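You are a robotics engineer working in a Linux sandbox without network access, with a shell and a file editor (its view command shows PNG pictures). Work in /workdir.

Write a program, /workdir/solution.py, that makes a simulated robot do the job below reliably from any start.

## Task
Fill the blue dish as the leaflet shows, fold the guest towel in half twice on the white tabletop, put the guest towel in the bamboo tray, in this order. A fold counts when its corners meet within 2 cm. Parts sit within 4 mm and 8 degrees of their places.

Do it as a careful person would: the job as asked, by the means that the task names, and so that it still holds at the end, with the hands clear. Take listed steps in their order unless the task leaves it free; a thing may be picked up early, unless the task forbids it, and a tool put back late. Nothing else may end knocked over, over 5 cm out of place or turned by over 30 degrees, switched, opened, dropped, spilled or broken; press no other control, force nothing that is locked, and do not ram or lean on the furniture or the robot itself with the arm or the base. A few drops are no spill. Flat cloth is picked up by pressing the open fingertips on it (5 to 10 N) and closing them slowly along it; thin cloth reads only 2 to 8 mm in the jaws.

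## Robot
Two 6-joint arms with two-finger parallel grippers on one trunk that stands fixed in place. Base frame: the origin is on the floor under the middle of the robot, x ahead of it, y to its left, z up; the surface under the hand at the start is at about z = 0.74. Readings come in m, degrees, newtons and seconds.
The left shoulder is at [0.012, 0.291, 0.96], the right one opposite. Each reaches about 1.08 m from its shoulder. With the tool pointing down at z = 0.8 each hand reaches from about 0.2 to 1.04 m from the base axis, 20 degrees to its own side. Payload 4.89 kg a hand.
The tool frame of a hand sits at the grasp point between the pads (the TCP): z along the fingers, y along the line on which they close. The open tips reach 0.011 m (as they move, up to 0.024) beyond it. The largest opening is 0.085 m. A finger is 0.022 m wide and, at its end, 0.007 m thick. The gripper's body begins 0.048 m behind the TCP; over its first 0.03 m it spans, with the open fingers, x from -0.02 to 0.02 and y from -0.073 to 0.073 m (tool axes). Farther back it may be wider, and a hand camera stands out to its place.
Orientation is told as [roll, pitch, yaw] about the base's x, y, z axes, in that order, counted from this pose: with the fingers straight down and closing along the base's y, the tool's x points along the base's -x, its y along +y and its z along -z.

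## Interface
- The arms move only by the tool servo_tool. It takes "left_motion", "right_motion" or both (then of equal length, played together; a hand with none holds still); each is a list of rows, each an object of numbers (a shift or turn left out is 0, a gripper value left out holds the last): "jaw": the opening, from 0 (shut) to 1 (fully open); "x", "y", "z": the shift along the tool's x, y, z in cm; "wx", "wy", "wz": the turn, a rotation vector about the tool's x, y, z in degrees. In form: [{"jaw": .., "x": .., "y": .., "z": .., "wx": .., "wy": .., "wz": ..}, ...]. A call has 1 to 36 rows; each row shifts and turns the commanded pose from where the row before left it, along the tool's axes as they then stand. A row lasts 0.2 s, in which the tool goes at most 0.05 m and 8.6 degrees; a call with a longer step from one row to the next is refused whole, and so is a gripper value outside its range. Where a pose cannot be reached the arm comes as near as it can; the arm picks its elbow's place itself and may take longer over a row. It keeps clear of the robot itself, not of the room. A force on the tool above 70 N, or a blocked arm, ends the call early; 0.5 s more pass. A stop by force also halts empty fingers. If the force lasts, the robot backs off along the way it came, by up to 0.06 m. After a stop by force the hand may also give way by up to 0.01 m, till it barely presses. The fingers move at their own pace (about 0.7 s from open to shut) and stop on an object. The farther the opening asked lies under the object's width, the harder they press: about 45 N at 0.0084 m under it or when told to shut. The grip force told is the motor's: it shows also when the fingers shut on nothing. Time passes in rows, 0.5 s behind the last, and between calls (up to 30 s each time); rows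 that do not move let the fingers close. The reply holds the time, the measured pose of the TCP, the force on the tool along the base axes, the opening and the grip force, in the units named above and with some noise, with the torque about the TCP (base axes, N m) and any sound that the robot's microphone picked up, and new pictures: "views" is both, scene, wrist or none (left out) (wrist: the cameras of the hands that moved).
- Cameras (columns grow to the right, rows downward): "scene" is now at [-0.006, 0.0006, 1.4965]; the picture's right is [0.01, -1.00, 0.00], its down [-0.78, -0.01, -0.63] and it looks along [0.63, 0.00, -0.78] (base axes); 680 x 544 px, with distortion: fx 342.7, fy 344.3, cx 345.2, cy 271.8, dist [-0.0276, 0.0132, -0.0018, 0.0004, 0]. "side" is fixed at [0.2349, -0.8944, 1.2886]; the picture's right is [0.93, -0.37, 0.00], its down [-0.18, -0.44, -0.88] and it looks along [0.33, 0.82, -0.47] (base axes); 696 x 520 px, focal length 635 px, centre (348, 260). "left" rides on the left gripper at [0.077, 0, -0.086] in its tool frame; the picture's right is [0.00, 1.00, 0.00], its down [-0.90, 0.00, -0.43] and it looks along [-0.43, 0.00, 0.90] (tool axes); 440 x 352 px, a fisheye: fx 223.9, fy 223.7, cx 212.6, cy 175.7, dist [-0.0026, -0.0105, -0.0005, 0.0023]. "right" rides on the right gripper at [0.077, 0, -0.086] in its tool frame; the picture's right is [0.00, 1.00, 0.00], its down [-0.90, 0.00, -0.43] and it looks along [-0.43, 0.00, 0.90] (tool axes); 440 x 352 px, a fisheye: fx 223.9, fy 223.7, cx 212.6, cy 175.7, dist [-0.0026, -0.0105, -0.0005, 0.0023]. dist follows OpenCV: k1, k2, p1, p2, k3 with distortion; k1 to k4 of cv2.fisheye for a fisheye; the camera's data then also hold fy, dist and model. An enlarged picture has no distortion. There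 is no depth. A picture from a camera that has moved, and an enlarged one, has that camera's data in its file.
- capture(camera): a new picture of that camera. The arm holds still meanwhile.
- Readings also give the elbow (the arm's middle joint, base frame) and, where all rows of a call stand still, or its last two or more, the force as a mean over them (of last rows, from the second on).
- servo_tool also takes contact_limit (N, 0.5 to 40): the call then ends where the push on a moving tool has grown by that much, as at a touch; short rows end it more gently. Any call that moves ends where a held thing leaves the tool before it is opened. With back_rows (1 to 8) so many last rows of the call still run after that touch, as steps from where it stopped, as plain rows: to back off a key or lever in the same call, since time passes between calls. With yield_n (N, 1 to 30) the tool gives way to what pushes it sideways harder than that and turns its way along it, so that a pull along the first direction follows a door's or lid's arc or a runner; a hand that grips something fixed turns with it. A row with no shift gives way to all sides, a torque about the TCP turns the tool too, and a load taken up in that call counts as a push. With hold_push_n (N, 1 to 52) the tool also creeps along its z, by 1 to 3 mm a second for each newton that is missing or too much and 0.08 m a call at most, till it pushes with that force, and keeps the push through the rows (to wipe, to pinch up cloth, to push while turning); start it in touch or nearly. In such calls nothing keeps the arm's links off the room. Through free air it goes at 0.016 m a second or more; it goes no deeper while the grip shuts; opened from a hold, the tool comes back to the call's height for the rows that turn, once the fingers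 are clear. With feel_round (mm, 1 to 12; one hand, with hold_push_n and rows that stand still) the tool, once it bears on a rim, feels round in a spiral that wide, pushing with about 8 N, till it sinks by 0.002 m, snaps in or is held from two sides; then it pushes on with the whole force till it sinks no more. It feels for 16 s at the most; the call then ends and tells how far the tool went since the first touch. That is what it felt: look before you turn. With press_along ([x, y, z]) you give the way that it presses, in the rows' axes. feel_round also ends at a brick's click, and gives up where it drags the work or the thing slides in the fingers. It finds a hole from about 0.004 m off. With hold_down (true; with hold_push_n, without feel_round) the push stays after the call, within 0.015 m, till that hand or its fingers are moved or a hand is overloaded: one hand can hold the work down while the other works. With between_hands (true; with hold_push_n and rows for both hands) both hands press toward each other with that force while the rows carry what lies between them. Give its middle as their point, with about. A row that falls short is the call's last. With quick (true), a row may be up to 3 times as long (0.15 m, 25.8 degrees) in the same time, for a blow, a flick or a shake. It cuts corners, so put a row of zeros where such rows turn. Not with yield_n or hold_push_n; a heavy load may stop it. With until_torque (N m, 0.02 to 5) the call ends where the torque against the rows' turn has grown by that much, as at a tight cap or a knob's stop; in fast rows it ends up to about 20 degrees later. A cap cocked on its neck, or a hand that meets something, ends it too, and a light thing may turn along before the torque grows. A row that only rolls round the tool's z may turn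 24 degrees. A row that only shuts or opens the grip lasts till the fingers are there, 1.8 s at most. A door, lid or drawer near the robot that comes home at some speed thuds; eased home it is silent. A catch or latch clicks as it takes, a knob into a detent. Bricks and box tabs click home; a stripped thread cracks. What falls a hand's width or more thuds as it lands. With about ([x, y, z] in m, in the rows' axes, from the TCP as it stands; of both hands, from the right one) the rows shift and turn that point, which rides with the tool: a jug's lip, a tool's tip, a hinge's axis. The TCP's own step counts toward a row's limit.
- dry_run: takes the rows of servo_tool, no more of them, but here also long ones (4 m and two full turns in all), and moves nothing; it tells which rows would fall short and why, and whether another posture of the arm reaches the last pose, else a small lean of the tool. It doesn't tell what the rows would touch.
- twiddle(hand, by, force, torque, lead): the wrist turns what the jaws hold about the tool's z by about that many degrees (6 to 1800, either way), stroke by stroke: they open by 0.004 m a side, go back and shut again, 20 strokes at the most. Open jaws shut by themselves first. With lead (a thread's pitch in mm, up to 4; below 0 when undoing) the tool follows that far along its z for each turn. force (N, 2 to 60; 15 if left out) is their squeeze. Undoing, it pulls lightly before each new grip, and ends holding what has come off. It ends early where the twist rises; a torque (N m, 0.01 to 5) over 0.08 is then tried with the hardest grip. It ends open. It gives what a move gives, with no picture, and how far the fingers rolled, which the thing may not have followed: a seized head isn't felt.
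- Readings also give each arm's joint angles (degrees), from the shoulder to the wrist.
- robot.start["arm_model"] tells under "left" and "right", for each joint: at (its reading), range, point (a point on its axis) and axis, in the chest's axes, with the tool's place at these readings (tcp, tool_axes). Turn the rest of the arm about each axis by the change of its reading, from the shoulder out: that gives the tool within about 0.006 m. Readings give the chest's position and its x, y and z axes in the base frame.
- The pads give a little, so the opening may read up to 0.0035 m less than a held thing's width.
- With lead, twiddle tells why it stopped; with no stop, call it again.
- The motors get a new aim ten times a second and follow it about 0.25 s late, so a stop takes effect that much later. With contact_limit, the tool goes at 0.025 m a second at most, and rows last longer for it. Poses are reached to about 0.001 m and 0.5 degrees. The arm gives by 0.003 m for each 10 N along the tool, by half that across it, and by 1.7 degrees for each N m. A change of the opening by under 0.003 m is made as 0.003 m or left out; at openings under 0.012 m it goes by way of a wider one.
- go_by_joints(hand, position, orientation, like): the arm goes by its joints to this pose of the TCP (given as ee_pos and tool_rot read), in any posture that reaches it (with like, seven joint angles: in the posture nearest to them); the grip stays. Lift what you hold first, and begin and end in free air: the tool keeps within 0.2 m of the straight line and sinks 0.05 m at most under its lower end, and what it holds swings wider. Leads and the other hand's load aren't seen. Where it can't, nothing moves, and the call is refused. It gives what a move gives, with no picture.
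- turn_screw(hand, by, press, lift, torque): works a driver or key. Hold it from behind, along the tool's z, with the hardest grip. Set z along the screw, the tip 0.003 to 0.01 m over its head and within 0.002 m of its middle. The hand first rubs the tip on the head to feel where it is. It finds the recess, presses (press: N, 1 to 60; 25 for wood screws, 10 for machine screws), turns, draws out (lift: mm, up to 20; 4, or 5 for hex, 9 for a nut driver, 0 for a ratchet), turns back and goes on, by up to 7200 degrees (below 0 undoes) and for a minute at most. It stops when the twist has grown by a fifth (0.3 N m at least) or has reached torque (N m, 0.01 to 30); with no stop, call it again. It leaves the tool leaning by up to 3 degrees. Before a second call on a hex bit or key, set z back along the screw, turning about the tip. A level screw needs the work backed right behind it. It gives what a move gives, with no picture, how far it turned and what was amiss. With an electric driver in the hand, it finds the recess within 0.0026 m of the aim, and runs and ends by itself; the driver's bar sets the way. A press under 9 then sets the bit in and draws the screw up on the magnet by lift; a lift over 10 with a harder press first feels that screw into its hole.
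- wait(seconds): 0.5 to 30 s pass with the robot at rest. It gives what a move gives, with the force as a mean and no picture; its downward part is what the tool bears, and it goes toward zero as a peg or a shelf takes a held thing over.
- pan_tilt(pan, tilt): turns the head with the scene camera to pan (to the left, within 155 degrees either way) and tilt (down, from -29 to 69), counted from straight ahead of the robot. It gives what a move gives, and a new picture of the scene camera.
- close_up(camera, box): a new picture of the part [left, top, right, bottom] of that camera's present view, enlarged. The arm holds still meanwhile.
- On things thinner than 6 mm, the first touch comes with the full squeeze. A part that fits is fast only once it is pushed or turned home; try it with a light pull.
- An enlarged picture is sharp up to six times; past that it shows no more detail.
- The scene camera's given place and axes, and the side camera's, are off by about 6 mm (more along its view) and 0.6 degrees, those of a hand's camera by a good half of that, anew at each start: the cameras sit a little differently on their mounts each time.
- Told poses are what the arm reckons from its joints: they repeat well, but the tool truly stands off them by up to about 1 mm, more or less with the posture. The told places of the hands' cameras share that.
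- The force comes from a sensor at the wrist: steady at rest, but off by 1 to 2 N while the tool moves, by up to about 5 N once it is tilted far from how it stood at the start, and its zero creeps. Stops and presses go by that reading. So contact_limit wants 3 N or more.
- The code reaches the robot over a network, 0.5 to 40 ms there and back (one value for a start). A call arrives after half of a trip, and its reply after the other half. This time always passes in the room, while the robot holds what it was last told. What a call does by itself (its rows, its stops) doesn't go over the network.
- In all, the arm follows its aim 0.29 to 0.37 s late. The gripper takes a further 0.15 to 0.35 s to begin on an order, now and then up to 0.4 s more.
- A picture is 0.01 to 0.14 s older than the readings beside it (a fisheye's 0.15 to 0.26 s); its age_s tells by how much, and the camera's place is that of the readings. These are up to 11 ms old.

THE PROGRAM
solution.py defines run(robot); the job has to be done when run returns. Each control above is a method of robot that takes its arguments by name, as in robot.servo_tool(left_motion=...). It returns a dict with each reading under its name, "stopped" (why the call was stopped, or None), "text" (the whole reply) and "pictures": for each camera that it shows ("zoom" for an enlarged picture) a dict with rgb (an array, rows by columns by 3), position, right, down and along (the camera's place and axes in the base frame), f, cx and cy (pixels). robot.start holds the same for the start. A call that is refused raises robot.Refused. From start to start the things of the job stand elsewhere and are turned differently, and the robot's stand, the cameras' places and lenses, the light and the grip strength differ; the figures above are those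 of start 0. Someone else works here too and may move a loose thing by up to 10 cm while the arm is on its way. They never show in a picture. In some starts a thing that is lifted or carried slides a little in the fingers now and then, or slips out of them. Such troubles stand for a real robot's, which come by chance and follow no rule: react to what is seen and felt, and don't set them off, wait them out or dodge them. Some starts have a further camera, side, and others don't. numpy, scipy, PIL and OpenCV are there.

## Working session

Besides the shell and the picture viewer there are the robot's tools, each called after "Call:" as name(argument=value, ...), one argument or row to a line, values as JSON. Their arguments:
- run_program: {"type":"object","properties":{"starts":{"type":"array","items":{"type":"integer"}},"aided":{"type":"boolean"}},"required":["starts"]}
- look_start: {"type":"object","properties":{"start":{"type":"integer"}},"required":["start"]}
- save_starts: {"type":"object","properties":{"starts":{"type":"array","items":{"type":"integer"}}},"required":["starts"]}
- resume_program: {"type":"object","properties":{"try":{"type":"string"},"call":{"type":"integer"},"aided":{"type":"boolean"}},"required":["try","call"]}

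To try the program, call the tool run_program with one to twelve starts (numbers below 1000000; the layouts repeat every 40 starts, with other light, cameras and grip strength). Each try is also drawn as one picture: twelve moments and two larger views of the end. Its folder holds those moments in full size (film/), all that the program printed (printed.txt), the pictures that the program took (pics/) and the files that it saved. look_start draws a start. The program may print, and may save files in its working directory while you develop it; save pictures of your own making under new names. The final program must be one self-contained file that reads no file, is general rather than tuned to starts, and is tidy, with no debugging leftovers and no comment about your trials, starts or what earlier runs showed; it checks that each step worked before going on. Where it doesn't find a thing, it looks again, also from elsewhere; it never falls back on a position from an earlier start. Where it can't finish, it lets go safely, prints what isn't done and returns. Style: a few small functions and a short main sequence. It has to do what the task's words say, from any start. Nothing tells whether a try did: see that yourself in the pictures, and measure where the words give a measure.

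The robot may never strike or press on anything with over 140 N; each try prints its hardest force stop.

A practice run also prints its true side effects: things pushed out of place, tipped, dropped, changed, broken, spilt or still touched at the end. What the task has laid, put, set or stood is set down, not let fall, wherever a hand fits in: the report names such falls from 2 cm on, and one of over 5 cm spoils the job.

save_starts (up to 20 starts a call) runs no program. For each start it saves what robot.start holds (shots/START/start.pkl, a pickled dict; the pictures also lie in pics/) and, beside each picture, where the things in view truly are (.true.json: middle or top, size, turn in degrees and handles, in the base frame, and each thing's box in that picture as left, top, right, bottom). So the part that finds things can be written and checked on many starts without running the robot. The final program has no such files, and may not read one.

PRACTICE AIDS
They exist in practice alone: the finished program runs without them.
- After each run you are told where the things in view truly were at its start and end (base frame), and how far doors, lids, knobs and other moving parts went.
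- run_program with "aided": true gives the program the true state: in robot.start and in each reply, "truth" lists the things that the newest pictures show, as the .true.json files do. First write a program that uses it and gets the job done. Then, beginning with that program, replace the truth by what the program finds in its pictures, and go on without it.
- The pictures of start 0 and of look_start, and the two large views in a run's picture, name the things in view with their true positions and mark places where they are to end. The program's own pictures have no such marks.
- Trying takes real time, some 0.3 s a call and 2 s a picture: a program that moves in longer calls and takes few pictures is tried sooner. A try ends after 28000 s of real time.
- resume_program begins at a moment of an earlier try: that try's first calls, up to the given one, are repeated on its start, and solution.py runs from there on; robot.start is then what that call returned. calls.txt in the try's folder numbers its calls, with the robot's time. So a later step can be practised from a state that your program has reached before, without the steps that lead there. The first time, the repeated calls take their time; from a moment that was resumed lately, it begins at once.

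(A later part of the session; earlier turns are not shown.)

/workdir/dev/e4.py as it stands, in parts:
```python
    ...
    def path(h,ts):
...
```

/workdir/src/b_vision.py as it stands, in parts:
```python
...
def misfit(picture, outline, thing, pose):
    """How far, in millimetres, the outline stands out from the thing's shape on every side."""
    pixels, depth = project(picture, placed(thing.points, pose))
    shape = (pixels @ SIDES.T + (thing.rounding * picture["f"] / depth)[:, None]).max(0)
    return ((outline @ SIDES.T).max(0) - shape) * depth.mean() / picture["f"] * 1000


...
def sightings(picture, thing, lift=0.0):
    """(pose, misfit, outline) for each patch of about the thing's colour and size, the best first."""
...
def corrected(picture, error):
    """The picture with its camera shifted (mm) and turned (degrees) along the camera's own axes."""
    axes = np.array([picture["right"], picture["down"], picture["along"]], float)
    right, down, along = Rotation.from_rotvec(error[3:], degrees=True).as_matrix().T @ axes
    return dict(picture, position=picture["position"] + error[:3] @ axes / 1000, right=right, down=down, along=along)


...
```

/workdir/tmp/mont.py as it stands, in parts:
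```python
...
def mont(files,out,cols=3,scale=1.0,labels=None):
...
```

View /workdir/tmp/m0.png

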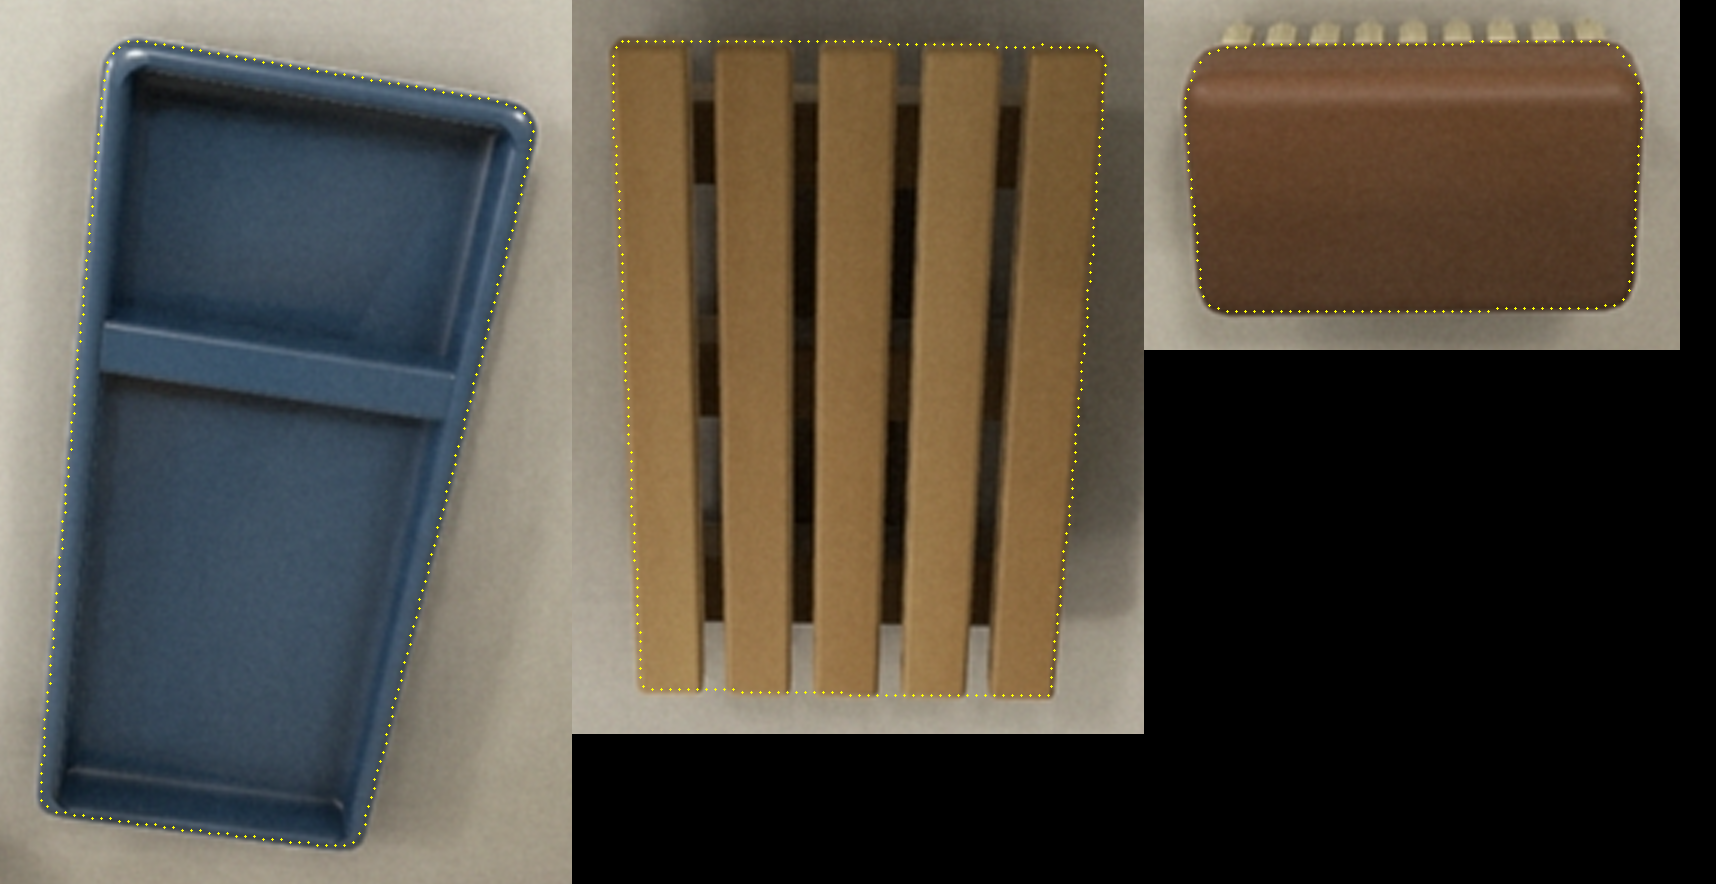

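```bash
cd /workdir; ls; cat src/a_head.py; cat src/b_vision.py; cat tmp/t1.py
```

```text
dev
pics
runs
shots
solution.py
src
start0
tmp
"""Fill the soap dish, fold the guest towel twice and lay it in the bamboo tray."""
from collections import namedtuple

import cv2
import numpy as np
from scipy.optimize import least_squares
from scipy.spatial.transform import Rotation

TABLE = 0.74
UP = np.array([0.0, 0.0, 1.0])


class Failed(Exception):
    """A step could not be done."""


# ---------------------------------------------------------------- geometry

def unit(v):
    return np.asarray(v, float) / np.linalg.norm(v)


def heading(v):
    return np.degrees(np.arctan2(v[1], v[0]))


def direction(yaw):
    return np.array([np.cos(np.radians(yaw)), np.sin(np.radians(yaw)), 0.0])


def turn(axis, degrees):
    return Rotation.from_rotvec(unit(axis) * np.radians(degrees)).as_matrix()


def half_turn(yaw):
    """The same line as yaw, told between -90 and 90 degrees."""
    return (yaw + 90) % 180 - 90


def at(point, height):
    """The point at that height over the table."""
    return np.array([point[0], point[1], TABLE + height])


def box(length, width, low, high, rounding=0.0):
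    """Centres of the corner roundings of a box that is given in millimetres."""
    x, y = length / 2 - rounding, width / 2 - rounding
    return np.array([(i, j, k) for i in (-x, x) for j in (-y, y) for k in (low + rounding, high - rounding)]) / 1000


# ---------------------------------------------------------------- things

# hues and chroma tell a thing's colour against the table's white; points, swollen by rounding, span its outline.
Thing = namedtuple("Thing", "name hues chroma points rounding")
# A thing's pose: yaw in degrees, lift is the height of its foot over the table.
Pose = namedtuple("Pose", "x y yaw lift", defaults=[0.0])

DISH = Thing("dish", (105, 160), 0.13, box(143, 66.4, 0, 16, 3.5), 0.0035)
DRAINER = Thing("drainer", (-75, -51), 0.22, np.vstack([box(85, 55, 12, 17), box(69, 55, 0, 12)]), 0.0)
SOAP = Thing("soap", (-15, 40), 0.14, box(68, 44, 0, 22, 6), 0.006)
BRUSH = Thing("nailbrush", (-53, -22), 0.18, box(32, 54, 14, 28, 3), 0.003)
TRAY = Thing("tray", (-75, -48), 0.22, box(320, 230, 0, 22, 5), 0.005)
TOWEL = Thing("towel", (165, 205), 0.15, box(277, 421, 0, 5), 0.0)

SIDES = np.array([direction(yaw)[:2] for yaw in range(0, 360, 6)])


def placed(points, pose):
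    return np.asarray(points) @ turn(UP, pose.yaw).T + at(pose, pose.lift)


# ---------------------------------------------------------------- pictures

def project(picture, points):
    """Pixels and depths of points in a picture without distortion."""
    offset = np.asarray(points) - picture["position"]
    depth = offset @ picture["along"]
    plane = np.stack([offset @ picture["right"], offset @ picture["down"]], -1) / depth[..., None]
    return plane * picture["f"] + [picture["cx"], picture["cy"]], depth


def on_level(picture, pixels, height):
    """Where the rays through pixels meet the level at that height over the table."""
    plane = (np.asarray(pixels, float) - [picture["cx"], picture["cy"]]) / picture["f"]
    rays = plane @ np.array([picture["right"], picture["down"]]) + picture["along"]
    return picture["position"] + rays * ((TABLE + height - picture["position"][2]) / rays[..., 2:])


def tints(rgb):
    """Hue and chroma of each pixel against the white of the table."""
    logs = np.log(cv2.GaussianBlur(rgb.astype(np.float32), (0, 0), 1.2) + 4)
    tint = logs[..., [0, 2]] - logs[..., [1]]
    pale = (np.abs(tint - [0.04, -0.08]) < [0.13, 0.17]).all(-1)
    if pale.any():
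        tint -= np.median(tint[pale & (logs[..., 1] >= np.median(logs[..., 1][pale]))], 0)
    return np.degrees(np.arctan2(tint[..., 1], tint[..., 0])), np.hypot(tint[..., 0], tint[..., 1])


def outlines(picture, thing):
    """The outlines, in pixels, of all patches in the thing's colour."""
    hue, chroma = tints(picture["rgb"])
    low, high = thing.hues
    mask = (((hue - low) % 360 < high - low) & (chroma > thing.chroma)).astype(np.uint8)
    mask = cv2.morphologyEx(mask, cv2.MORPH_OPEN, np.ones((3, 3), np.uint8))
    gap = int(0.003 * picture["f"] / (picture["position"][2] - TABLE)) * 2 + 1
    mask = cv2.morphologyEx(mask, cv2.MORPH_CLOSE, np.ones((gap, gap), np.uint8))
    found = cv2.findContours(mask, cv2.RETR_EXTERNAL, cv2.CHAIN_APPROX_NONE)[0]
    return [contour[:, 0] for contour in found if cv2.contourArea(contour) > 40]


def misfit(picture, outline, thing, pose):
    """How far, in millimetres, the outline stands out from the thing's shape on every side."""
    pixels, depth = project(picture, placed(thing.points, pose))
    shape = (pixels @ SIDES.T + (thing.rounding * picture["f"] / depth)[:, None]).max(0)
    return ((outline @ SIDES.T).max(0) - shape) * depth.mean() / picture["f"] * 1000


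def fit(picture, outline, thing, lift=0.0):
    """The pose in which the thing best fills the outline, and the mean misfit left."""
    hull = cv2.convexHull(outline)[:, 0]
    flat = on_level(picture, hull, lift + thing.points[:, 2].mean())[:, :2]
    (x, y), _, yaw = cv2.minAreaRect(flat.astype(np.float32))
    fits = [least_squares(lambda q: misfit(picture, hull, thing, Pose(*q[:3], lift)) - q[3], [x, y, yaw + quarter, 0],
                          x_scale=[0.001, 0.001, 1, 1], loss="soft_l1", f_scale=0.5, max_nfev=30)
            for quarter in (0, 90)]
    best = min(fits, key=lambda result: result.cost)
    return Pose(*best.x[:2], half_turn(best.x[2]), lift), np.abs(best.fun + best.x[3]).mean()


def sightings(picture, thing, lift=0.0):
    """(pose, misfit, outline) for each patch of about the thing's colour and size, the best first."""
    size = np.ptp(thing.points[:, :2], axis=0) + 2 * thing.rounding
    found = []
    for outline in outlines(picture, thing):
        flat = on_level(picture, cv2.convexHull(outline)[:, 0], lift + thing.points[:, 2].mean())
        if 0.5 < cv2.contourArea(flat[:, :2].astype(np.float32)) / size.prod() < 2.5:
            found.append((*fit(picture, outline, thing, lift), outline))
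    return sorted(found, key=lambda sighting: sighting[1])


def corrected(picture, error):
    """The picture with its camera shifted (mm) and turned (degrees) along the camera's own axes."""
    axes = np.array([picture["right"], picture["down"], picture["along"]], float)
    right, down, along = Rotation.from_rotvec(error[3:], degrees=True).as_matrix().T @ axes
    return dict(picture, position=picture["position"] + error[:3] @ axes / 1000, right=right, down=down, along=along)


def mount_error(views, thing, pose):
    """The camera's error on its mount that makes all (picture, outline) views of a thing agree."""
    def misfits(q):
        rest = [misfit(corrected(picture, q[4:]), outline, thing, Pose(*q[:3])) - q[3] for picture, outline in views]
        return np.concatenate([*rest, q[4:] / [4, 4, 4, 0.3, 0.3, 0.3]])
    result = least_squares(misfits, [*pose[:3]] + [0] * 7, x_scale=[0.001, 0.001] + [1] * 8, loss="soft_l1", f_scale=0.7)
    return result.x[4:], np.abs(result.fun[:-6]).mean()


def divider_side(picture, dish):
    """Above 0 if the dish's divider lies ahead of its middle, below 0 if behind."""
    along, across = np.meshgrid(np.arange(-40, 40.1, 0.5), np.arange(-18, 18.1, 1.0))
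    pixels = project(picture, placed(np.stack([along, across, 0 * along + 14], -1) / 1000, dish))[0]
    grey = cv2.remap(picture["rgb"].mean(-1).astype(np.float32), pixels.astype(np.float32), None, cv2.INTER_LINEAR)
    edges = np.abs(np.diff(np.log(np.median(grey, 0) + 4)))
    return edges[-56:].sum() - edges[:56].sum()

import pickle,glob,time
for f in ['a_head','b_vision']: exec(open(f'/workdir/src/{f}.py').read())
np.set_printoptions(precision=2,suppress=True,linewidth=200)
TH={'guest dish':DISH,'slatted drainer':DRAINER,'guest soap':SOAP,'guest nailbrush':BRUSH,'bamboo tray':TRAY}
def err(p,t,off=0):
    c=t.get('centre',t.get('top')); return '(%.1f %.1f %.1f)'%((p.x-c[0])*1000,(p.y-c[1])*1000,half_turn(p.yaw-t['yaw']+off))
ST={}
for f in sorted(glob.glob('/workdir/runs/008_*/data.pkl')):
    d=pickle.load(open(f,'rb')); T=d['T']; print(f); t0=time.time()
    E={}
    for h,n in [('right','guest dish'),('left','bamboo tray')]:
        V=[];P=[]
        for x in d['D']:
            if x['tag']==n:
                p,m,o=sightings(x['pic'],TH[n])[0]; V.append((x['pic'],cv2.convexHull(o)[:,0])); P.append(p)
        E[h],m=mount_error(V,TH[n],P[0]); print('  ',h,E[h],'%.2f'%m)
    s=''
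    for x in d['D']:
        if x['tag'] in TH:
            pic=corrected(x['pic'],E[x['hand']]); n=x['tag']
            S=sightings(pic,TH[n])
            if not S: s+=' '+n+' NONE'; continue
            p,m,o=S[0]; s+=' %s %s m%.2f b%.2f'%(TH[n].name[:3],err(p,T[n],90*(n=='bamboo tray')),m,misfit(pic,o,TH[n],p).mean())
            if n=='guest dish': s+=' div %.2f'%(divider_side(pic,p)*np.sign(np.cos(np.radians(p.yaw-T[n]['yaw']))))
            hue,ch=tints(pic['rgb']); M=np.zeros(hue.shape,np.uint8); cv2.fillConvexPoly(M,cv2.convexHull(o),1); M=cv2.erode(M,np.ones((9,9)))>0
            ST.setdefault(n,[]).append([*np.percentile(hue[M],[10,50,90]),*np.percentile(ch[M],[10,50,90])])
    print(s)
    pic=[x for x in d['D'] if x['tag']=='table'][0]['pic']
    for n in TH: print('     ',n,[(err(p,T[n],90*(n=='bamboo tray')),round(float(m),1)) for p,m,o in sightings(pic,TH[n])],end='')
    print(time.time()-t0)
for n,v in ST.items(): print(n,np.min(v,0),np.max(v,0))
```

```bash
cd /workdir; cat dev/lib0.py; cat dev/vis0.py; cat dev/e4.py; cat dev/e5.py; cat tmp/t2.py
```

```text
import numpy as np, cv2, pickle, time
from scipy.spatial.transform import Rotation as Rot
np.set_printoptions(precision=4, suppress=True, linewidth=200)
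DOWN = np.diag([-1.0, 1.0, -1.0])
def ori(yaw=0, pitch=0, roll=0):
    return Rot.from_euler('xyz', [roll, pitch, yaw], degrees=True).as_matrix() @ DOWN
class Rig:
    def __init__(s, robot):
        s.robot = robot; s.r = dict(robot.start)
    def call(s, name, **k):
        r = getattr(s.robot, name)(**k)
        s.r.update(r); s.last = r
        if r.get('stopped'): print('  stopped:', r['stopped'])
        return r
    def pose(s, h):
        r, p, y = s.r[h + '_tool_rot']
        return np.array(s.r[h + '_ee_pos']), ori(y, p, r)
    def rows(s, start, path, jaws=None):
        p, R = start; out = []
        for i, (q, Q) in enumerate(path):
            d = R.T @ (q - p) * 100; w = Rot.from_matrix(R.T @ Q).as_rotvec(degrees=True)
            row = dict(zip(['x','y','z','wx','wy','wz'], map(float, [*d, *w])))
            if jaws is not None: row['jaw'] = float(jaws[i])
            out.append(row); p, R = q, Q
        return out
    def line(s, a, b, n):
        w = Rot.from_matrix(a[1].T @ b[1]).as_rotvec()
        return [(a[0] + (b[0] - a[0]) * t, a[1] @ Rot.from_rotvec(w * t).as_matrix()) for t in np.arange(1, n + 1) / n]
    def move(s, goals, step=0.04, jaw=None, **k):
        n = 1
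        for h, (p, R) in goals.items():
            a = s.pose(h)
            n = max(n, int(np.ceil(np.linalg.norm(np.array(p) - a[0]) / step)), int(np.ceil(np.degrees(Rot.from_matrix(a[1].T @ R).magnitude()) / 8)))
        return s.follow({h: s.line(s.pose(h), (np.array(p,float), R), n) for h, (p, R) in goals.items()}, jaw, **k)
    def follow(s, paths, jaw=None, **k):
        rows = {h: s.rows(s.pose(h), P, None if jaw is None else [jaw / 0.085] * len(P)) for h, P in paths.items()}
        n = len(next(iter(rows.values())))
        for i in range(0, n, 36):
            r = s.call('servo_tool', **{h + '_motion': R[i:i + 36] for h, R in rows.items()}, **k)
            if r['stopped']: break
        return r
    def show(s, tag, hs=('left', 'right')):
        for h in hs:
            print(tag, h, 't', s.r['time_s'], s.r[h + '_ee_pos'], s.r[h + '_tool_rot'], 'F', s.r[h + '_force'], 'w', s.r[h + '_width'], s.r[h + '_gripper_force'])
    def truth(s, name):
        for t in s.r.get('truth', []):
            if t['name'] == name: return t
    def zoom(s, cam, p, half=60):
        c = s.robot.start['pictures'][cam] if cam in s.robot.start.get('pictures', {}) else CAMS[cam]
        d = np.array(p) - c['position']; z = d @ c['along']
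        u, v = c['cx'] + c['f'] * (d @ c['right']) / z, c['cy'] + c['f'] * (d @ c['down']) / z
        return s.call('close_up', camera=cam, box=[int(u - half), int(v - half * .8), int(u + half), int(v + half * .8)])
TABLE=0.74
def tip(w): return np.interp(w,[0,0.02,0.04,0.055,0.07,0.085],[0.0236,0.024,0.0222,0.0198,0.0161,0.0106])
def unit(v): v=np.array(v,float); return v/np.linalg.norm(v)
def ang(v): return np.degrees(np.arctan2(v[1],v[0]))
def lean(R,axis,deg): return Rot.from_rotvec(unit(axis)*np.radians(deg)).as_matrix()@R
def tcp(tp,R,w=0): return np.array(tp,float)-R[:,2]*tip(w)
Z=np.array([0,0,1.])
def report(g,tag):
    t=g.truth('guest towel')
    if t is None: print(tag,'no truth'); return
    C=np.array(t['own_corners'])
    print(tag,'corners',C.tolist(),'top',t['top_z'],'open',t['lies_open'])
    print(tag,'gaps 0-3 %.1f 1-2 %.1f 0-1 %.1f 3-2 %.1f 0-2 %.1f 1-3 %.1f'%tuple(1000*np.linalg.norm(C[a]-C[b]) for a,b in [(0,3),(1,2),(0,1),(3,2),(0,2),(1,3)]))
    return C
def pinch(g,hs,w,n=10,push=7):
    rows=[{}]*4+[{'jaw': float(j)} for j in np.linspace(w/0.085, 0, n)]+[{}]*2
    g.call('servo_tool', **{h+'_motion':rows for h in hs}, hold_push_n=push)
    g.show('pinched',hs)
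def uv(g,tag,look=True):
    if look: g.call('capture',camera='scene')
    t=g.truth('guest towel')
    if t is None: print(tag,'no truth'); return
    C=np.array(t['own_corners'])
    M=np.array([g.u,g.v,Z])*1000
    f=lambda a,b:'%d-%d (%d,%d,%d)'%(a,b,*np.round(M@(C[a]-C[b])))
    if np.linalg.norm(C[0]-C[1])>0.25: print(tag,'t',g.r['time_s'],f(3,0),f(2,1),'top',t['top_z'])
    else: print(tag,'t',g.r['time_s'],f(3,0),f(2,0),f(1,0),'max %.1f'%max(1000*np.linalg.norm((a-b)[:2]) for a in C for b in C),'top',t['top_z'],t['lies_open'])
    return C
def project(pic, pts):
    d = np.asarray(pts, float) - pic['position']
    z = np.maximum(d @ pic['along'], 1e-6)
    x, y = d @ pic['right'] / z, d @ pic['down'] / z
    k = pic.get('dist')
    if pic.get('model') == 'fisheye':
        r = np.maximum(np.hypot(x, y), 1e-9); t = np.arctan(r)
        s = t * np.polyval([*k[::-1], 1], t * t) / r
        x, y = x * s, y * s
    elif k is not None:
        r2 = np.minimum(x * x + y * y, 4); s = np.polyval([k[4], k[1], k[0], 1], r2)
        x, y = (x * s + 2 * k[2] * x * y + k[3] * (r2 + 2 * x * x), y * s + k[2] * (r2 + 2 * y * y) + 2 * k[3] * x * y)
    return np.stack([pic['cx'] + pic['f'] * x, pic['cy'] + pic.get('fy', pic['f']) * y], -1)
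def fold(g,A,B,R,w,height,tilt,zend,n,style):
    H=list(A); d=unit(np.mean([B[h]-A[h] for h in H],0)*[1,1,0]); axis=np.cross(Z,d)
    def path(h,ts):
        out=[]
        for t in ts:
            a=np.pi*t
            p=A[h]+(B[h]-A[h])*(1-np.cos(a))/2
            p[2]=0.745+height*np.sin(a)+zend*t
            Q=lean(R[h],axis,tilt*t)
            out.append((tcp(p,Q),Q))
        return out
    g.follow({h:path(h,np.linspace(0,1,n+1)[1:]) for h in H})
    if style=='axis':
        g.call('servo_tool',**{h+'_motion':[{'jaw':0.4},{},{}] for h in H})
        g.move({h:(g.pose(h)[0]-g.pose(h)[1][:,2]*0.07,g.pose(h)[1]) for h in H},step=0.02)
    else:
        g.call('servo_tool',**{h+'_motion':[{'jaw':style},{},{}] for h in H})
        g.move({h:(g.pose(h)[0]+d*0.06,g.pose(h)[1]) for h in H},step=0.008)
        g.move({h:(g.pose(h)[0]+Z*0.05,g.pose(h)[1]) for h in H},step=0.02)
PAR={0.47: (0.04,45,0.015,0.25,-11,0.04,45,0.025,0.3),
     0.439:(0.04,60,0.022,'axis',-11,0.04,45,0.025,'axis'),
     0.422:(0.04,60,0.022,0.25,-6,0.04,60,0.035,0.3),
     0.499:(0.032,45,0.015,'axis',-6,0.034,45,0.025,'axis'),
     0.521:(0.032,60,0.022,0.25,-6,0.04,30,0.025,0.3),
     0.554:(0.04,30,0.012,0.25,-6,0.046,45,0.025,0.3)}
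def run(robot):
    g = Rig(robot)
    C = np.array(g.truth('guest towel')['own_corners'])
    w,tilt,zend,style,s,w2,tilt2,zend2,style2=PAR[C[0][0]]
    print('par',PAR[C[0][0]])
    inset=w/2-0.004; side=0.025
    u=unit(C[0]-C[1]+C[3]-C[2]); v=np.cross(u,Z); g.u,g.v=u,v
    yaw=ang(v)
    far={'left':C[3]-v*inset-u*side,'right':C[2]-v*inset+u*side}
    back=w+0.010
    near={'left':C[0]+v*back-u*side+u*s/1000,'right':C[1]+v*back+u*side+u*s/1000}
    R={'left':ori(yaw-90),'right':ori(yaw+90)}
    H=['left','right']
    g.move({h:([*far[h][:2],0.85],R[h]) for h in H},jaw=w)
    g.move({h:([*far[h][:2],0.744+tip(w)+0.002],R[h]) for h in H},step=0.03)
    pinch(g,H,w)
    fold(g,far,near,R,w,0.085,tilt,zend,20,style)
    uv(g,'fold1 a')
    g.move({'right':(near['right']+[0,0,0.2],ori(yaw)),'left':([0.45,0.5,0.95],ori(-45))})
    g.zoom('side',(C[0]+C[1])/2+[0.07,0,0],170)
    uv(g,'fold1 b',False)
    g.call('wait',seconds=4)
    C=uv(g,'fold1 c')
    w=w2; frac=0.45
    u=unit(C[0]-C[1]); v=np.cross(u,Z); g.u,g.v=u,v
    f=(C[1]+C[2])/2+v*0.135*frac; e=(C[0]+C[3])/2+v*0.135*frac
    A={'right':e-u*(w/2-0.004)}; B={'right':f+u*(w+0.010)}
    R={'right':ori(ang(v))}
    g.move({'right':([*A['right'][:2],0.85],R['right'])},jaw=w)
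    g.move({'right':([*A['right'][:2],0.750+tip(w)+0.002],R['right'])},step=0.03)
    pinch(g,['right'],w)
    fold(g,A,B,R,w,0.13,tilt2,zend2,28,style2)
    uv(g,'fold2 a')
    g.move({'right':(B['right']+[0,-0.1,0.25],R['right'])})
    g.call('wait',seconds=3)
    g.zoom('side',f+u*0.1,110)
    uv(g,'fold2 b',False)
    g.zoom('scene',f+u*0.1,60)
def fish(h,g,pts):
    p,R=g.pose(h); c=g.robot.start['pictures'][h]; p0=np.array(g.robot.start[h+'_ee_pos']); r,pi,y=g.robot.start[h+'_tool_rot']; R0=ori(y,pi,r)
    M=R@R0.T
    cam=dict(c,position=p+M@(c['position']-p0),right=M@c['right'],down=M@c['down'],along=M@c['along'])
    return project(cam,pts)
def snap(g,h,c,rad,D,tag):
    a=np.linspace(0,6.28,24); pts=np.array(c)+np.c_[np.cos(a),np.sin(a),0*a]*rad
    q=fish(h,g,pts); H,W=g.robot.start['pictures'][h]['rgb'].shape[:2]
    box=[int(max(0,q[:,0].min())),int(max(0,q[:,1].min())),int(min(W,q[:,0].max())),int(min(H,q[:,1].max()))]
    r=g.call('close_up',camera=h,box=box)
    D.append(dict(tag=tag,hand=h,pic=r['pictures']['zoom'],pose=g.pose(h),box=box))
def run(robot):
    g = Rig(robot); D=[]
    g.move({'left':([0.42,0.62,1.1],ori(0)),'right':([0.42,-0.62,1.1],ori(0))},step=0.045)
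    r=g.call('capture',camera='scene'); D.append(dict(tag='scene',pic=r['pictures']['scene']))
    T={t['name']:t for t in robot.start['truth']}; T.update({t['name']:t for t in r['truth']})
    c=r['pictures']['scene']; tt=np.array(T['white tabletop']['top'])
    q=project(c,tt+np.array([[-.37,-.68,0],[-.37,.68,0],[.2,0,0]]))
    r=g.call('close_up',camera='scene',box=[int(q[:,0].min()),int(q[:,1].min()),int(q[:,0].max()),int(q[:,1].max())]); D.append(dict(tag='table',pic=r['pictures']['zoom']))
    r=g.call('close_up',camera='right',box=[40,20,400,330]); D.append(dict(tag='wide',pic=r['pictures']['zoom']))
    d=np.array(T['guest dish']['centre']); tr=np.array(T['bamboo tray'].get('centre',T['bamboo tray'].get('top')))
    for yaw,z in [(-85,0.86),(0,0.85),(85,0.86)]:
        g.move({'right':([d[0],d[1],z],ori(yaw)),'left':([tr[0],tr[1],z+0.13],ori(yaw))},step=0.045)
        snap(g,'right',d,0.1,D,'guest dish'); snap(g,'left',tr,0.23,D,'bamboo tray')
    for n in ['slatted drainer','guest soap','guest nailbrush']:
        p=np.array(T[n]['centre']); yaw=(T[n]['yaw']+90)%180-90
        q=p[:2]-[.06,-.42]; q=q*min(1,0.88/np.linalg.norm(q))+[.06,-.42]
        g.move({'right':([q[0],q[1],0.85],ori(yaw))},step=0.045)
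        snap(g,'right',p,0.075,D,n)
    pickle.dump(dict(D=D,T=T,start=robot.start),open('data.pkl','wb'))
import pickle,glob,time,sys
sys.path.insert(0,'/workdir/tmp'); from mont import mont
for f in ['a_head','b_vision']: exec(open(f'/workdir/src/{f}.py').read())
TH={'guest dish':DISH,'slatted drainer':DRAINER,'guest nailbrush':BRUSH}
ims=[]
d=pickle.load(open('/workdir/runs/008_start4/data.pkl','rb'))
for x in [x for x in d['D'] if x['tag'] in TH][1:2]+[x for x in d['D'] if x['tag'] in TH][3:]:
    pic=x['pic']; p,m,o=sightings(pic,TH[x['tag']])[0]
    im=cv2.resize(pic['rgb'][...,::-1],None,fx=3,fy=3,interpolation=cv2.INTER_CUBIC)
    for q in o[::3]: cv2.circle(im,(int(q[0]*3+1),int(q[1]*3+1)),1,(0,255,255),-1)
    lo=np.maximum(o.min(0)*3-40,0); hi=o.max(0)*3+40
    ims.append(im[lo[1]:hi[1],lo[0]:hi[0]]); print(pic['f'],pic['rgb'].shape,x['box'],pic['cx'],pic['cy'])
    r=int(o[:,1].mean()); c=o[abs(o[:,1]-r)<2,0].min(); print(pic['rgb'][r,c-9:c+6].T)
mont(ims,'/workdir/tmp/m0.png',3)
```

```bash
cd /workdir; cat > tmp/t3.py <<'EOF'
import pickle,glob,time
for f in ['a_head','b_vision']: exec(open(f'/workdir/src/{f}.py').read())
np.set_printoptions(precision=2,suppress=True,linewidth=200)
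TH={'guest dish':DISH,'slatted drainer':DRAINER,'guest soap':SOAP,'guest nailbrush':BRUSH}
data=[]
for f in sorted(glob.glob('/workdir/runs/008_*/data.pkl')):
    d=pickle.load(open(f,'rb')); T=d['T']; V=[]
    for x in d['D']:
        if x['tag'] in TH:
            p,m,o=sightings(x['pic'],TH[x['tag']])[0]; t=T[x['tag']]
            V.append((x['tag'],x['pic'],cv2.convexHull(o)[:,0],Pose(*t['centre'][:2],t['yaw'])))
    data.append(V)
print({n:{k:v for k,v in T[n].items() if k!='box'} for n in TH})
def things(g):
    return {'guest dish':DISH._replace(points=np.vstack([box(g[0],g[1],16-2*g[2],16,g[2]),box(g[3],g[4],0,2*g[2],g[2])]),rounding=g[2]/1000),
     'slatted drainer':DRAINER._replace(points=np.vstack([box(g[5],g[6],g[7],17),box(g[8],g[9],0,12)])),
     'guest soap':SOAP._replace(points=box(g[10],g[11],0,22,g[12]),rounding=g[12]/1000),
     'guest nailbrush':BRUSH._replace(points=box(g[13],g[14],g[15],28,g[16]),rounding=g[16]/1000)}
g0=np.array([143,66.4,3.5,143,66.4,85,55,12,69,55,68,44,6,32,54,14,3.])
def res(q):
    th=things(q[:17]); out=[(q[:17]-g0)/10]
    for i,V in enumerate(data):
        e=q[17+6*i:23+6*i]; out.append(e/[4,4,4,.3,.3,.3])
        for n,pic,o,p in V: out.append(misfit(corrected(pic,e),o,th[n],p))
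    return np.concatenate(out)
r=least_squares(res,np.r_[g0,np.zeros(36)],loss='soft_l1',f_scale=0.5,max_nfev=40)
print(r.x[:17]); print(r.x[17:].reshape(-1,6)); print(np.abs(r.fun[17:]).mean())
th=things(r.x[:17])
for i,V in enumerate(data):
    e=r.x[17+6*i:23+6*i]
    print([ '%.2f'%np.abs(misfit(corrected(pic,e),o,th[n],p)).mean() for n,pic,o,p in V])
EOF
time python3 tmp/t3.py
```

```text
{'guest dish': {'name': 'guest dish', 'centre': [0.464, -0.47, 0.748], 'size': [0.143, 0.066, 0.016], 'yaw': 60.0, 'tilt': 0, 'foot_top_z': [0.74, 0.756]}, 'slatted drainer': {'name': 'slatted drainer', 'centre': [0.708, -0.415, 0.748], 'size': [0.085, 0.055, 0.017], 'yaw': -84.0, 'tilt': 0, 'foot_top_z': [0.74, 0.757]}, 'guest soap': {'name': 'guest soap', 'centre': [0.608, -0.32, 0.751], 'size': [0.068, 0.044, 0.022], 'yaw': 71.0, 'tilt': 0, 'foot_top_z': [0.74, 0.762]}, 'guest nailbrush': {'name': 'guest nailbrush', 'centre': [0.586, -0.438, 0.754], 'size': [0.032, 0.054, 0.028], 'yaw': 52.0, 'tilt': 0, 'foot_top_z': [0.74, 0.768]}}
[136.2   61.77   2.67 137.17  59.25  79.17  52.16   4.29  69.    54.07  65.43  42.1    5.71  29.27  51.8    8.06   4.72]
[[ 4.77 -0.43 10.05 -0.23 -0.81 -0.61]
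 [-2.66 -2.1  13.27 -0.36  0.36  0.2 ]
 [ 5.96 -3.63  8.95 -1.2  -1.01 -0.12]
 [-1.07  0.02  3.65  0.56  0.01  0.13]
 [ 3.48 -4.91  4.4  -0.79 -0.93  0.64]
 [ 4.71 -1.5   6.32 -0.93 -1.32 -0.81]]
0.6522315517241875
['0.53', '0.26', '0.67', '0.64', '1.01', '0.27']
['0.47', '0.34', '0.53', '0.28', '0.33', '0.30']
['1.19', '0.29', '0.31', '0.31', '0.35', '0.38']
['0.56', '0.90', '1.17', '0.69', '1.28', '1.10']
['0.74', '0.33', '0.62', '0.62', '0.39', '0.76']
['0.64', '0.31', '0.74', '1.64', '1.35', '0.65']
real	0m4.007s
user	0m6.110s
sys	0m0.232s
```

```bash
cd /workdir; cat > tmp/t3.py <<'EOF'
import pickle,glob,time
for f in ['a_head','b_vision']: exec(open(f'/workdir/src/{f}.py').read())
np.set_printoptions(precision=2,suppress=True,linewidth=200)
TH={'guest dish':DISH,'slatted drainer':DRAINER,'guest soap':SOAP,'guest nailbrush':BRUSH}
data=[]
for f in sorted(glob.glob('/workdir/runs/008_*/data.pkl')):
    d=pickle.load(open(f,'rb')); T=d['T']; V=[]
    for x in d['D']:
        if x['tag'] in TH:
            p,m,o=sightings(x['pic'],TH[x['tag']])[0]; t=T[x['tag']]
            V.append((x['tag'],x['pic'],cv2.convexHull(o)[:,0],np.array([*t['centre'][:2],t['yaw']])))
    data.append(V)
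    print([ (round(v[1]['f']),v[1]['position'].round(3)[2]) for v in V])
def things(g):
    return {'guest dish':DISH._replace(points=np.vstack([box(g[0],g[1],16-2*g[2],16,g[2]),box(g[3],g[4],0,2*g[2],g[2])]),rounding=g[2]/1000),
     'slatted drainer':DRAINER._replace(points=np.vstack([box(g[5],g[6],g[7],17),box(g[8],g[9],0,12)])),
     'guest soap':SOAP._replace(points=box(g[10],g[11],0,22,g[12]),rounding=g[12]/1000),
     'guest nailbrush':BRUSH._replace(points=box(g[13],g[14],g[15],28,g[16]),rounding=g[16]/1000)}
g0=np.array([143,66.4,3.5,143,66.4,85,55,12,69,55,68,44,6,32,54,14,3.])
N=list(TH)
def res(q):
    th=things(q[:17]); out=[(q[:17]-g0)/10]
    for i,V in enumerate(data):
        e=q[17+18*i:23+18*i]; out.append(e/[3,3,5,.3,.3,.3]); dp=q[23+18*i:35+18*i].reshape(4,3); out.append((dp/[.6,.6,.4]).ravel())
        for n,pic,o,p in V: out.append(misfit(corrected(pic,e),o,th[n],Pose(*(p+dp[N.index(n)]*[.001,.001,1]))))
    return np.concatenate(out)
r=least_squares(res,np.r_[g0,np.zeros(108)],max_nfev=60)
print(r.x[:17]); print(r.x[17:].reshape(-1,18)); print(np.abs(r.fun[17:]).mean(),r.status)
th=things(r.x[:17]); q=r.x
for i,V in enumerate(data):
    e=q[17+18*i:23+18*i];dp=q[23+18*i:35+18*i].reshape(4,3)
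    print([ '%.2f'%np.abs(misfit(corrected(pic,e),o,th[n],Pose(*(p+dp[N.index(n)]*[.001,.001,1])))).mean() for n,pic,o,p in V])
EOF
time python3 tmp/t3.py
```

```text
[(402, np.float64(0.945)), (391, np.float64(0.937)), (405, np.float64(0.947)), (548, np.float64(0.936)), (541, np.float64(0.936)), (537, np.float64(0.936))]
[(403, np.float64(0.945)), (389, np.float64(0.936)), (406, np.float64(0.946)), (555, np.float64(0.937)), (544, np.float64(0.937)), (538, np.float64(0.936))]
[(403, np.float64(0.945)), (385, np.float64(0.936)), (405, np.float64(0.947)), (552, np.float64(0.937)), (541, np.float64(0.936)), (533, np.float64(0.936))]
[(405, np.float64(0.946)), (388, np.float64(0.937)), (407, np.float64(0.948)), (548, np.float64(0.936)), (542, np.float64(0.937)), (533, np.float64(0.936))]
[(402, np.float64(0.946)), (389, np.float64(0.937)), (404, np.float64(0.947)), (552, np.float64(0.936)), (584, np.float64(0.937)), (531, np.float64(0.936))]
[(407, np.float64(0.947)), (388, np.float64(0.937)), (402, np.float64(0.946)), (554, np.float64(0.937)), (542, np.float64(0.938)), (534, np.float64(0.936))]
[138.79  63.11   3.73 138.43  61.11  80.88  52.2   11.26  69.39  54.63  68.46  42.81   7.29  30.18  52.    10.64   4.51]
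[[ 1.25 -0.66  7.9  -0.23 -0.   -0.36 -0.45 -0.68  0.03 -1.14 -1.53 -0.01  1.31  0.26 -0.64 -1.23 -0.24  0.09]
 [-1.52 -1.54 11.41 -0.24  0.04  0.07  0.63 -0.35  0.04 -0.37 -0.22  0.21  0.53 -0.35 -0.19 -0.39 -0.42 -0.01]
 [ 2.09 -0.61  6.89 -0.46 -0.09  0.06  0.92  0.07 -0.07  0.37 -0.98  0.06  1.02 -0.31  0.12  0.65 -0.9   0.04]
 [-1.02 -2.61  2.17 -0.21  0.05 -0.03  0.96 -0.91  0.16  0.99  0.25 -0.31  2.09 -0.43 -0.07 -0.68 -1.67  0.12]
 [ 0.37 -2.94  2.04 -0.19 -0.24  0.25 -0.18 -0.79  0.69  0.12 -0.33 -0.04 -0.53  0.1  -0.23 -0.58 -1.86  0.09]
 [ 0.02  1.18  4.52 -0.27 -0.09 -0.08  0.76  0.54 -0.45  1.38  1.82 -0.3   0.77 -1.17  0.61  1.32  0.06  0.08]]
0.28602481626529663 2
['0.12', '0.20', '0.29', '0.13', '0.58', '0.16']
['0.27', '0.21', '0.15', '0.13', '0.33', '0.14']
['0.37', '0.36', '0.33', '0.12', '0.19', '0.19']
['0.30', '0.20', '0.26', '0.18', '0.24', '0.15']
['0.24', '0.23', '0.25', '0.15', '0.28', '0.18']
['0.28', '0.21', '0.21', '0.22', '1.21', '0.21']
real	0m4.941s
user	0m6.548s
sys	0m0.144s
```

```bash
cd /workdir; sed -e 's|out=\[(q\[:17\]-g0)/10\]|out=[(q[:17]-g0)/np.array([.1,.1,10,10,10,.1,.1,10,10,10,.1,.1,10,.1,.1,10,10])]|' -e 's|g0=np.array.*|g0=np.array([142.7,65.9,3.5,143,66.4,84.5,54.5,12,69,55,67.5,43.5,6,31.5,53.5,14,3.])|' tmp/t3.py > tmp/t3b.py; python3 tmp/t3b.py | tail -15; python3 tmp/t2.py >/dev/null; python3 - <<'EOF'
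import pickle,cv2,sys,numpy as np
sys.path.insert(0,'/workdir/tmp'); from mont import mont
d=pickle.load(open('/workdir/runs/008_start5/data.pkl','rb'))
ims=[cv2.resize(x['pic']['rgb'][...,::-1],None,fx=1.3,fy=1.3,interpolation=cv2.INTER_CUBIC) for x in d['D'] if x['tag'] in ('guest dish','slatted drainer','guest soap','guest nailbrush')]
mont(ims,'/workdir/tmp/m0.png',3)
print({k:v for k,v in d['D'][3]['pic'].items() if k!='rgb'})
EOF
```

```text
[(407, np.float64(0.947)), (388, np.float64(0.937)), (402, np.float64(0.946)), (554, np.float64(0.937)), (542, np.float64(0.938)), (534, np.float64(0.936))]
[142.89  65.65   3.62 143.37  63.07  84.36  54.31  13.67  69.    55.    67.6   43.43   4.92  31.49  53.52  11.73   4.24]
[[ 1.24 -0.19  1.16 -0.23  0.01 -0.37 -0.44 -0.67  0.03 -1.06 -1.53 -0.01  1.15  0.21 -0.67 -1.17 -0.31  0.09]
 [-1.59 -1.16  4.79 -0.25  0.03  0.08  0.7  -0.36  0.02 -0.3  -0.15  0.21  0.34 -0.14 -0.16 -0.33 -0.37 -0.01]
 [ 2.17 -0.31  0.13 -0.51 -0.09  0.07  0.98  0.06 -0.07  0.5  -0.94  0.05  0.91 -0.53  0.14  0.77 -0.94  0.04]
 [-1.06 -2.21 -4.79 -0.21  0.06 -0.02  1.02 -0.95  0.15  1.03  0.15 -0.31  2.09 -0.17 -0.06 -0.63 -1.72  0.14]
 [ 0.13 -2.72 -4.9  -0.23 -0.2   0.26 -0.16 -0.84  0.7   0.24 -0.39 -0.03  0.48  0.52 -0.32 -0.56 -1.96  0.1 ]
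 [-0.09  1.38 -2.32 -0.35 -0.07 -0.05  0.8   0.51 -0.48  1.37  1.75 -0.31  0.68 -1.52  0.67  1.47  0.09  0.08]]
0.30788106497664164 2
['0.18', '0.20', '0.29', '0.16', '0.53', '0.15']
['0.28', '0.27', '0.16', '0.15', '0.30', '0.14']
['0.43', '0.40', '0.36', '0.17', '0.17', '0.19']
['0.36', '0.21', '0.30', '0.26', '0.24', '0.14']
['0.24', '0.28', '0.24', '0.26', '0.21', '0.17']
['0.33', '0.28', '0.26', '0.29', '1.34', '0.20']
{'position': array([ 0.68  , -0.2845,  0.9455]), 'right': array([ 0.9961,  0.0878, -0.    ]), 'down': array([ 0.0793, -0.8996,  0.4295]), 'along': array([ 0.0376, -0.4279, -0.9031]), 'f': 401.7, 'cx': 218.7, 'cy': 297.5, 'age_s': 0.167}
```

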